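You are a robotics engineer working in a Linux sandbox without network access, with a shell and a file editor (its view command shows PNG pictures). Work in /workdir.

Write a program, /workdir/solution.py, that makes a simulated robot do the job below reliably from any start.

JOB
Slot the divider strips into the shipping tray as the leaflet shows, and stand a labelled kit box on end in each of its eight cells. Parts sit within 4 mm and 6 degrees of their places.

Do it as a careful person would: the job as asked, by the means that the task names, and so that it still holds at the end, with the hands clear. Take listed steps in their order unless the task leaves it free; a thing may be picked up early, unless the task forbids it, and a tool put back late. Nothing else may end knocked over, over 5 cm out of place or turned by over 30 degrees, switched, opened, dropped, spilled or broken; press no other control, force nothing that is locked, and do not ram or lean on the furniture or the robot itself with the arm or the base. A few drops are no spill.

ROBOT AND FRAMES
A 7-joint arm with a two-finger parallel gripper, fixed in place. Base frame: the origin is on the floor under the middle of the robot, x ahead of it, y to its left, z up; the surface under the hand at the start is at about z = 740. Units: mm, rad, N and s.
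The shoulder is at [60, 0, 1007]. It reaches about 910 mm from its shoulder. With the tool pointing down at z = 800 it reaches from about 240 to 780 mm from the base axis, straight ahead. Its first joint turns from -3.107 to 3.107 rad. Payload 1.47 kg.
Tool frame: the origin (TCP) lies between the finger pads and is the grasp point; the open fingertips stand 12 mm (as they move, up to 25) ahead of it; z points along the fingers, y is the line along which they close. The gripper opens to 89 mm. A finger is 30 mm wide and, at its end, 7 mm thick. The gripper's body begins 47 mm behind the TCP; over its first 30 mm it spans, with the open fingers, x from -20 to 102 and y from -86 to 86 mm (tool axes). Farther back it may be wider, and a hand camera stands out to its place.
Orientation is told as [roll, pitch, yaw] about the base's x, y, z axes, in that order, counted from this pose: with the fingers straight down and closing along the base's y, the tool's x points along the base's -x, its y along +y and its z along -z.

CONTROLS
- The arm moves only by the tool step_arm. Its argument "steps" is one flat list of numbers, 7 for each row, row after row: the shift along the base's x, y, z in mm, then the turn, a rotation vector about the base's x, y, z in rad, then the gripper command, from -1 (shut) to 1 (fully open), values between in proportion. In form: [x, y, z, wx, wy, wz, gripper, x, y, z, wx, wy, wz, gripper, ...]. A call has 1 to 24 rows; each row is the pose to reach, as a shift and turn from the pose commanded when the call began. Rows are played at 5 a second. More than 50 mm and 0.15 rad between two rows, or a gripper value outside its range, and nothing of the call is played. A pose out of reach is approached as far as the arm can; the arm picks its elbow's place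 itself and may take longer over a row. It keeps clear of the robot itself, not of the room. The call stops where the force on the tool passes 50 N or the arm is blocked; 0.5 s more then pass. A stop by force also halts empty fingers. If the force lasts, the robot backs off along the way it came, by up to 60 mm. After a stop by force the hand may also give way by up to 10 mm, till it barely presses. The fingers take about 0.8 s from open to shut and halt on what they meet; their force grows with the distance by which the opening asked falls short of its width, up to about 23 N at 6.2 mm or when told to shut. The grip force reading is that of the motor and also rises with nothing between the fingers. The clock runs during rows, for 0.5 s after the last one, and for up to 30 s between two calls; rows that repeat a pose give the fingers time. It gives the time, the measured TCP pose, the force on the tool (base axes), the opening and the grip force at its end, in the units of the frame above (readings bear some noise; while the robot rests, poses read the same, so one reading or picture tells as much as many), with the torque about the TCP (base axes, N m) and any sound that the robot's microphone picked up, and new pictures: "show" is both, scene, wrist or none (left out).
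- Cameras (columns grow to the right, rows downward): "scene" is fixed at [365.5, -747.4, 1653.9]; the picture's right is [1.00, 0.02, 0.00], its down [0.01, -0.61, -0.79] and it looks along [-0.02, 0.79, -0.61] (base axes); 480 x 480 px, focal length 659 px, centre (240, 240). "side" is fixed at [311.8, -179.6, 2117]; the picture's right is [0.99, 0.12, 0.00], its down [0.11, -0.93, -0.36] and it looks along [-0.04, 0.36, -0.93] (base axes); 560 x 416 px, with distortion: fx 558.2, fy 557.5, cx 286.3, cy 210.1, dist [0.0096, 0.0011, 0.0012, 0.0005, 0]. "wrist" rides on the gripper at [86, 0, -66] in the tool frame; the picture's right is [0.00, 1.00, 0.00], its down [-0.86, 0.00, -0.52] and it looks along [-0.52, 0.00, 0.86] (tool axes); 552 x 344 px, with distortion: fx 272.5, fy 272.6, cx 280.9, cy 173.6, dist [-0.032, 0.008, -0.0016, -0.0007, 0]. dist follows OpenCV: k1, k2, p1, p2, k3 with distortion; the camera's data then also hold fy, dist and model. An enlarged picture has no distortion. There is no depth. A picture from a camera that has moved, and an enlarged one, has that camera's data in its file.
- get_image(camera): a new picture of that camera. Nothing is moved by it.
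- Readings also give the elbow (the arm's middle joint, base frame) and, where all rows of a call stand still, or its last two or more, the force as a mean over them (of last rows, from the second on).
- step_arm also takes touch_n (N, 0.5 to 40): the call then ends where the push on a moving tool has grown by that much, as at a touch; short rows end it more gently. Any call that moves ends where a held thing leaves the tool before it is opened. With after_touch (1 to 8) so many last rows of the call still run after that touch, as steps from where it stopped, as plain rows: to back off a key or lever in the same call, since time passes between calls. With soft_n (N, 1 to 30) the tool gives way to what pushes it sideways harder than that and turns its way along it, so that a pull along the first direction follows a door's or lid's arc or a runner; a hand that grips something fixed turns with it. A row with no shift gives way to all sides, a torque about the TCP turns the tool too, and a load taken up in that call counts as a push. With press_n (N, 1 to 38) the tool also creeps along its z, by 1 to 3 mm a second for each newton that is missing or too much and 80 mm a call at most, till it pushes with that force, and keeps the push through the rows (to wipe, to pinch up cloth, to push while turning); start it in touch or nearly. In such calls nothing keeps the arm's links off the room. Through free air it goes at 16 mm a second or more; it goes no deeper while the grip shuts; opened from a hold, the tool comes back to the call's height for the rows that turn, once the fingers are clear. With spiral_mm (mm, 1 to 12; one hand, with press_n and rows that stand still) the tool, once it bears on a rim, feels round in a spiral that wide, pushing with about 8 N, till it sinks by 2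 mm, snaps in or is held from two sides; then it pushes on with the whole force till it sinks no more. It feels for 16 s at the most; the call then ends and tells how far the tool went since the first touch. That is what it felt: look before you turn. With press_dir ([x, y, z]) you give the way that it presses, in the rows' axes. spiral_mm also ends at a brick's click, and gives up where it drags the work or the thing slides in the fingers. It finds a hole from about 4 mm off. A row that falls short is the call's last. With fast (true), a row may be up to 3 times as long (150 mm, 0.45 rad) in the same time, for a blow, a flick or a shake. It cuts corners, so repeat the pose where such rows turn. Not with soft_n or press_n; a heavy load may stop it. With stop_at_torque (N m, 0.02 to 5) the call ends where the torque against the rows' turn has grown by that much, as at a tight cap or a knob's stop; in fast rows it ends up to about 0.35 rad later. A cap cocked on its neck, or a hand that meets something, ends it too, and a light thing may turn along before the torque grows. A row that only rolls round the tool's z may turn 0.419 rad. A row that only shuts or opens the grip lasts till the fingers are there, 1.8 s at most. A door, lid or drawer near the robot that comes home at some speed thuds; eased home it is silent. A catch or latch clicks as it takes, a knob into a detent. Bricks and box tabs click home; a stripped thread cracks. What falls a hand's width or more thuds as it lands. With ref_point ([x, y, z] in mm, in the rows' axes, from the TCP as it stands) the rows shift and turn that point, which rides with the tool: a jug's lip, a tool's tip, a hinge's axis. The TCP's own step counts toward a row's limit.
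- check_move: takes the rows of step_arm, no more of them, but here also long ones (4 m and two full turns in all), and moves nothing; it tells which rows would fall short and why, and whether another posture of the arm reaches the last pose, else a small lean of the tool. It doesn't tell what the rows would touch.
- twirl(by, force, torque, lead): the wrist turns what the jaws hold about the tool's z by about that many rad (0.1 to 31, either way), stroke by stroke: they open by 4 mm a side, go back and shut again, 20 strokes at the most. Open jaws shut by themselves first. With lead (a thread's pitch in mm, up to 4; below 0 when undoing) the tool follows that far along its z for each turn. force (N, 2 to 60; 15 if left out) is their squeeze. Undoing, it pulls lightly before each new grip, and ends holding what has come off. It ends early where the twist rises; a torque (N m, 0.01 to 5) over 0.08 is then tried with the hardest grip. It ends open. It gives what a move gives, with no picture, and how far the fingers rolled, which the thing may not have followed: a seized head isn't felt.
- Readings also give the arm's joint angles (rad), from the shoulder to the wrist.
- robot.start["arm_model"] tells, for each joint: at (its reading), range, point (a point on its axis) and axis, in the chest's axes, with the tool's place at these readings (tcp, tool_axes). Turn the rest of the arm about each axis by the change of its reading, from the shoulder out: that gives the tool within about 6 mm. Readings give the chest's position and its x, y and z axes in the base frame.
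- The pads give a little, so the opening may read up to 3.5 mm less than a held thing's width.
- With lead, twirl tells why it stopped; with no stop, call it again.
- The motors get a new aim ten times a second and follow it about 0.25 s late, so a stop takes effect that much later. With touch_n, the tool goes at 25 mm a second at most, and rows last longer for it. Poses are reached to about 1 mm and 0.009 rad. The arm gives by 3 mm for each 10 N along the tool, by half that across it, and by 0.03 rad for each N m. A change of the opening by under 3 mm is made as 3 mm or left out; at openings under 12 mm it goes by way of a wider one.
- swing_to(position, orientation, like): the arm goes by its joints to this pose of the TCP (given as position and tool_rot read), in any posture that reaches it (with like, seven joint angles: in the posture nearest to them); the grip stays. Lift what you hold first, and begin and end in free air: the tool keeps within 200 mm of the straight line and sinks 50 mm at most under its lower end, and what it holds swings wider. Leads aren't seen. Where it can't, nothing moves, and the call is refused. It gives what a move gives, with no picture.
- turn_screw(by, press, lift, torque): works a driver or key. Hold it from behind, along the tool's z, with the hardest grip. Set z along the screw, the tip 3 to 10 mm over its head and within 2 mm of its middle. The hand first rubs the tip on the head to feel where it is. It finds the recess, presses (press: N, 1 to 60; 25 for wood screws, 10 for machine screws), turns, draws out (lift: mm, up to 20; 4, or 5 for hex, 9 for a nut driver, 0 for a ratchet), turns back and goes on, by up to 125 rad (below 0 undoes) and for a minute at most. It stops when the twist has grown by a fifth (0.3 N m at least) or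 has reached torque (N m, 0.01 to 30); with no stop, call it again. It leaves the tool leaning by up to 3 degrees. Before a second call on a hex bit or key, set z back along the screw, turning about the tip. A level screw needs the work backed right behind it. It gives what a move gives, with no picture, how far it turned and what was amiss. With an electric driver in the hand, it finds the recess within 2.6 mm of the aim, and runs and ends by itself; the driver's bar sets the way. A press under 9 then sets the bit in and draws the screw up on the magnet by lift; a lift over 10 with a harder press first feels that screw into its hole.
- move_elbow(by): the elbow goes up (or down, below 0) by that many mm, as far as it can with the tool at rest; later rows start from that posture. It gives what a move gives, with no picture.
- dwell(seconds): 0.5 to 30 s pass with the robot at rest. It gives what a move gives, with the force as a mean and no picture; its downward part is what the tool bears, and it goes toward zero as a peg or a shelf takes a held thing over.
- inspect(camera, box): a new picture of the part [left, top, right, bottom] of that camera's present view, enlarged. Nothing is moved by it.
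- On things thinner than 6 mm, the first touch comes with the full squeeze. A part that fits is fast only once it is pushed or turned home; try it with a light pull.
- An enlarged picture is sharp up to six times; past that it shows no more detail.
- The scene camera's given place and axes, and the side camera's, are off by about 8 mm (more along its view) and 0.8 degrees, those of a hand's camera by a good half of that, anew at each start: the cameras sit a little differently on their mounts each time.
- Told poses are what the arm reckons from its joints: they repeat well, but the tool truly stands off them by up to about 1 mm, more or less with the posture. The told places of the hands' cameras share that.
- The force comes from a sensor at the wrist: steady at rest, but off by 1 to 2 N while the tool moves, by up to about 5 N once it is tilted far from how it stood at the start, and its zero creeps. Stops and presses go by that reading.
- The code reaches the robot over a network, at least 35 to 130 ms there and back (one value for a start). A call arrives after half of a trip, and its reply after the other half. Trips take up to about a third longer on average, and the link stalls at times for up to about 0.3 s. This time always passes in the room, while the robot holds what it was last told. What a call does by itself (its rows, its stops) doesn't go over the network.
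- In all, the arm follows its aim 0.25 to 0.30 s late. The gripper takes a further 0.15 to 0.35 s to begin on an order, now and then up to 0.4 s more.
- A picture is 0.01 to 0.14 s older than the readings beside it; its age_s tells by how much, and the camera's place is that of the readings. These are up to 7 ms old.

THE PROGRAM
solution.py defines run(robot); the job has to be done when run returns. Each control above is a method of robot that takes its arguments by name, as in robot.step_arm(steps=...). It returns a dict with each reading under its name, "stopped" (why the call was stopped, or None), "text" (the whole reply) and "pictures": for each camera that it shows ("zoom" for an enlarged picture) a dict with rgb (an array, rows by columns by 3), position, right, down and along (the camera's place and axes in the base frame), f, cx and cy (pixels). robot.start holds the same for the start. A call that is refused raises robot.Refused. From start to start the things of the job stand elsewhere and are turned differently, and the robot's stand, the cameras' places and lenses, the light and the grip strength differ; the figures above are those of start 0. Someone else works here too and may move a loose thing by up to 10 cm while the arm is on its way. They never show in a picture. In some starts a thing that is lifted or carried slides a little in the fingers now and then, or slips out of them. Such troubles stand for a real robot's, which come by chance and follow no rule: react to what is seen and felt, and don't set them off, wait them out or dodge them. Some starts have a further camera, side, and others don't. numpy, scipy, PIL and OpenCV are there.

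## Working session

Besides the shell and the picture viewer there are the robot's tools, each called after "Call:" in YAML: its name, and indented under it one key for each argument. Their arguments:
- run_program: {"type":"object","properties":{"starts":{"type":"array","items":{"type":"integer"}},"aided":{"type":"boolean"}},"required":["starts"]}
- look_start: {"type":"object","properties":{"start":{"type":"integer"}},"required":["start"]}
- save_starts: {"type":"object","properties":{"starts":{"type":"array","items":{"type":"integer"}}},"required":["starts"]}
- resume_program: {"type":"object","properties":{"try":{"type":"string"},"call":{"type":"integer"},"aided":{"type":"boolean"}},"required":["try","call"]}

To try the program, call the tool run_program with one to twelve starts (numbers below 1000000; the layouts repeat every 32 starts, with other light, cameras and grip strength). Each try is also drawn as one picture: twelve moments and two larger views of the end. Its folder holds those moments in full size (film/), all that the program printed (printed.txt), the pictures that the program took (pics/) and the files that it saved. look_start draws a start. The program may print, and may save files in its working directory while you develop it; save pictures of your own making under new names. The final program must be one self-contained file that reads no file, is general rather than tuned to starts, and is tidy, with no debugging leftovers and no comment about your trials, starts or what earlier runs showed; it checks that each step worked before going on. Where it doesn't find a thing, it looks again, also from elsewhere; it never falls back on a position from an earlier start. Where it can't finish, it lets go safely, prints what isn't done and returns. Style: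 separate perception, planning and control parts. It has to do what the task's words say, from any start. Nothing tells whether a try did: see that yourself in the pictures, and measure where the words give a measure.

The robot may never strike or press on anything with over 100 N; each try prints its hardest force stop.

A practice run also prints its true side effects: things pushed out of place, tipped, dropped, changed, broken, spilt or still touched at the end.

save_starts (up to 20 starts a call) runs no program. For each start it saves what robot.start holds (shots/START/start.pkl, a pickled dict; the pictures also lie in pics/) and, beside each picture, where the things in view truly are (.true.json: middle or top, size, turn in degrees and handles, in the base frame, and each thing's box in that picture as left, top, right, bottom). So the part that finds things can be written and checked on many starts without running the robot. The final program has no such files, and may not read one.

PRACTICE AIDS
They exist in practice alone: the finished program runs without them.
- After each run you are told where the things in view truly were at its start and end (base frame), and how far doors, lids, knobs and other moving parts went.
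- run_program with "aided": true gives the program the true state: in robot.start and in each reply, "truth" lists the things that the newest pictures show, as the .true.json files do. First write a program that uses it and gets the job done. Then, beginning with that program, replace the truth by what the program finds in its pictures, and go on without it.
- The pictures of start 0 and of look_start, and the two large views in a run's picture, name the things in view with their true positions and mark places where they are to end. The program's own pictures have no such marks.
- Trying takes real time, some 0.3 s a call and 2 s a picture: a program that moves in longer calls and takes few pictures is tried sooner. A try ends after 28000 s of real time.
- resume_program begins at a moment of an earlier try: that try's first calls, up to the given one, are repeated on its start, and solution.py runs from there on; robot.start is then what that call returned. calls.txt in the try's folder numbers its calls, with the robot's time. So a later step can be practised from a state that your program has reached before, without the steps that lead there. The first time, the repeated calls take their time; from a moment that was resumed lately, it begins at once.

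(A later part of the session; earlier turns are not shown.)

View /workdir/viz/a.png

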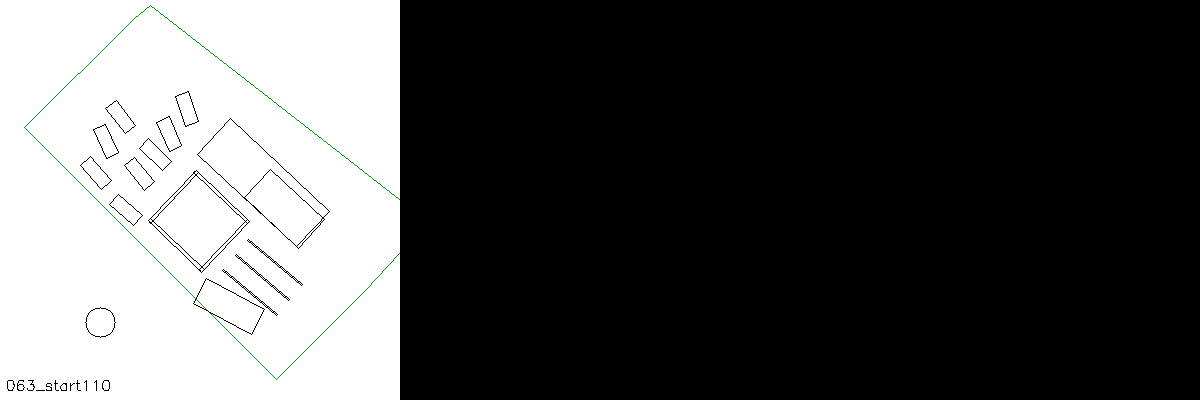

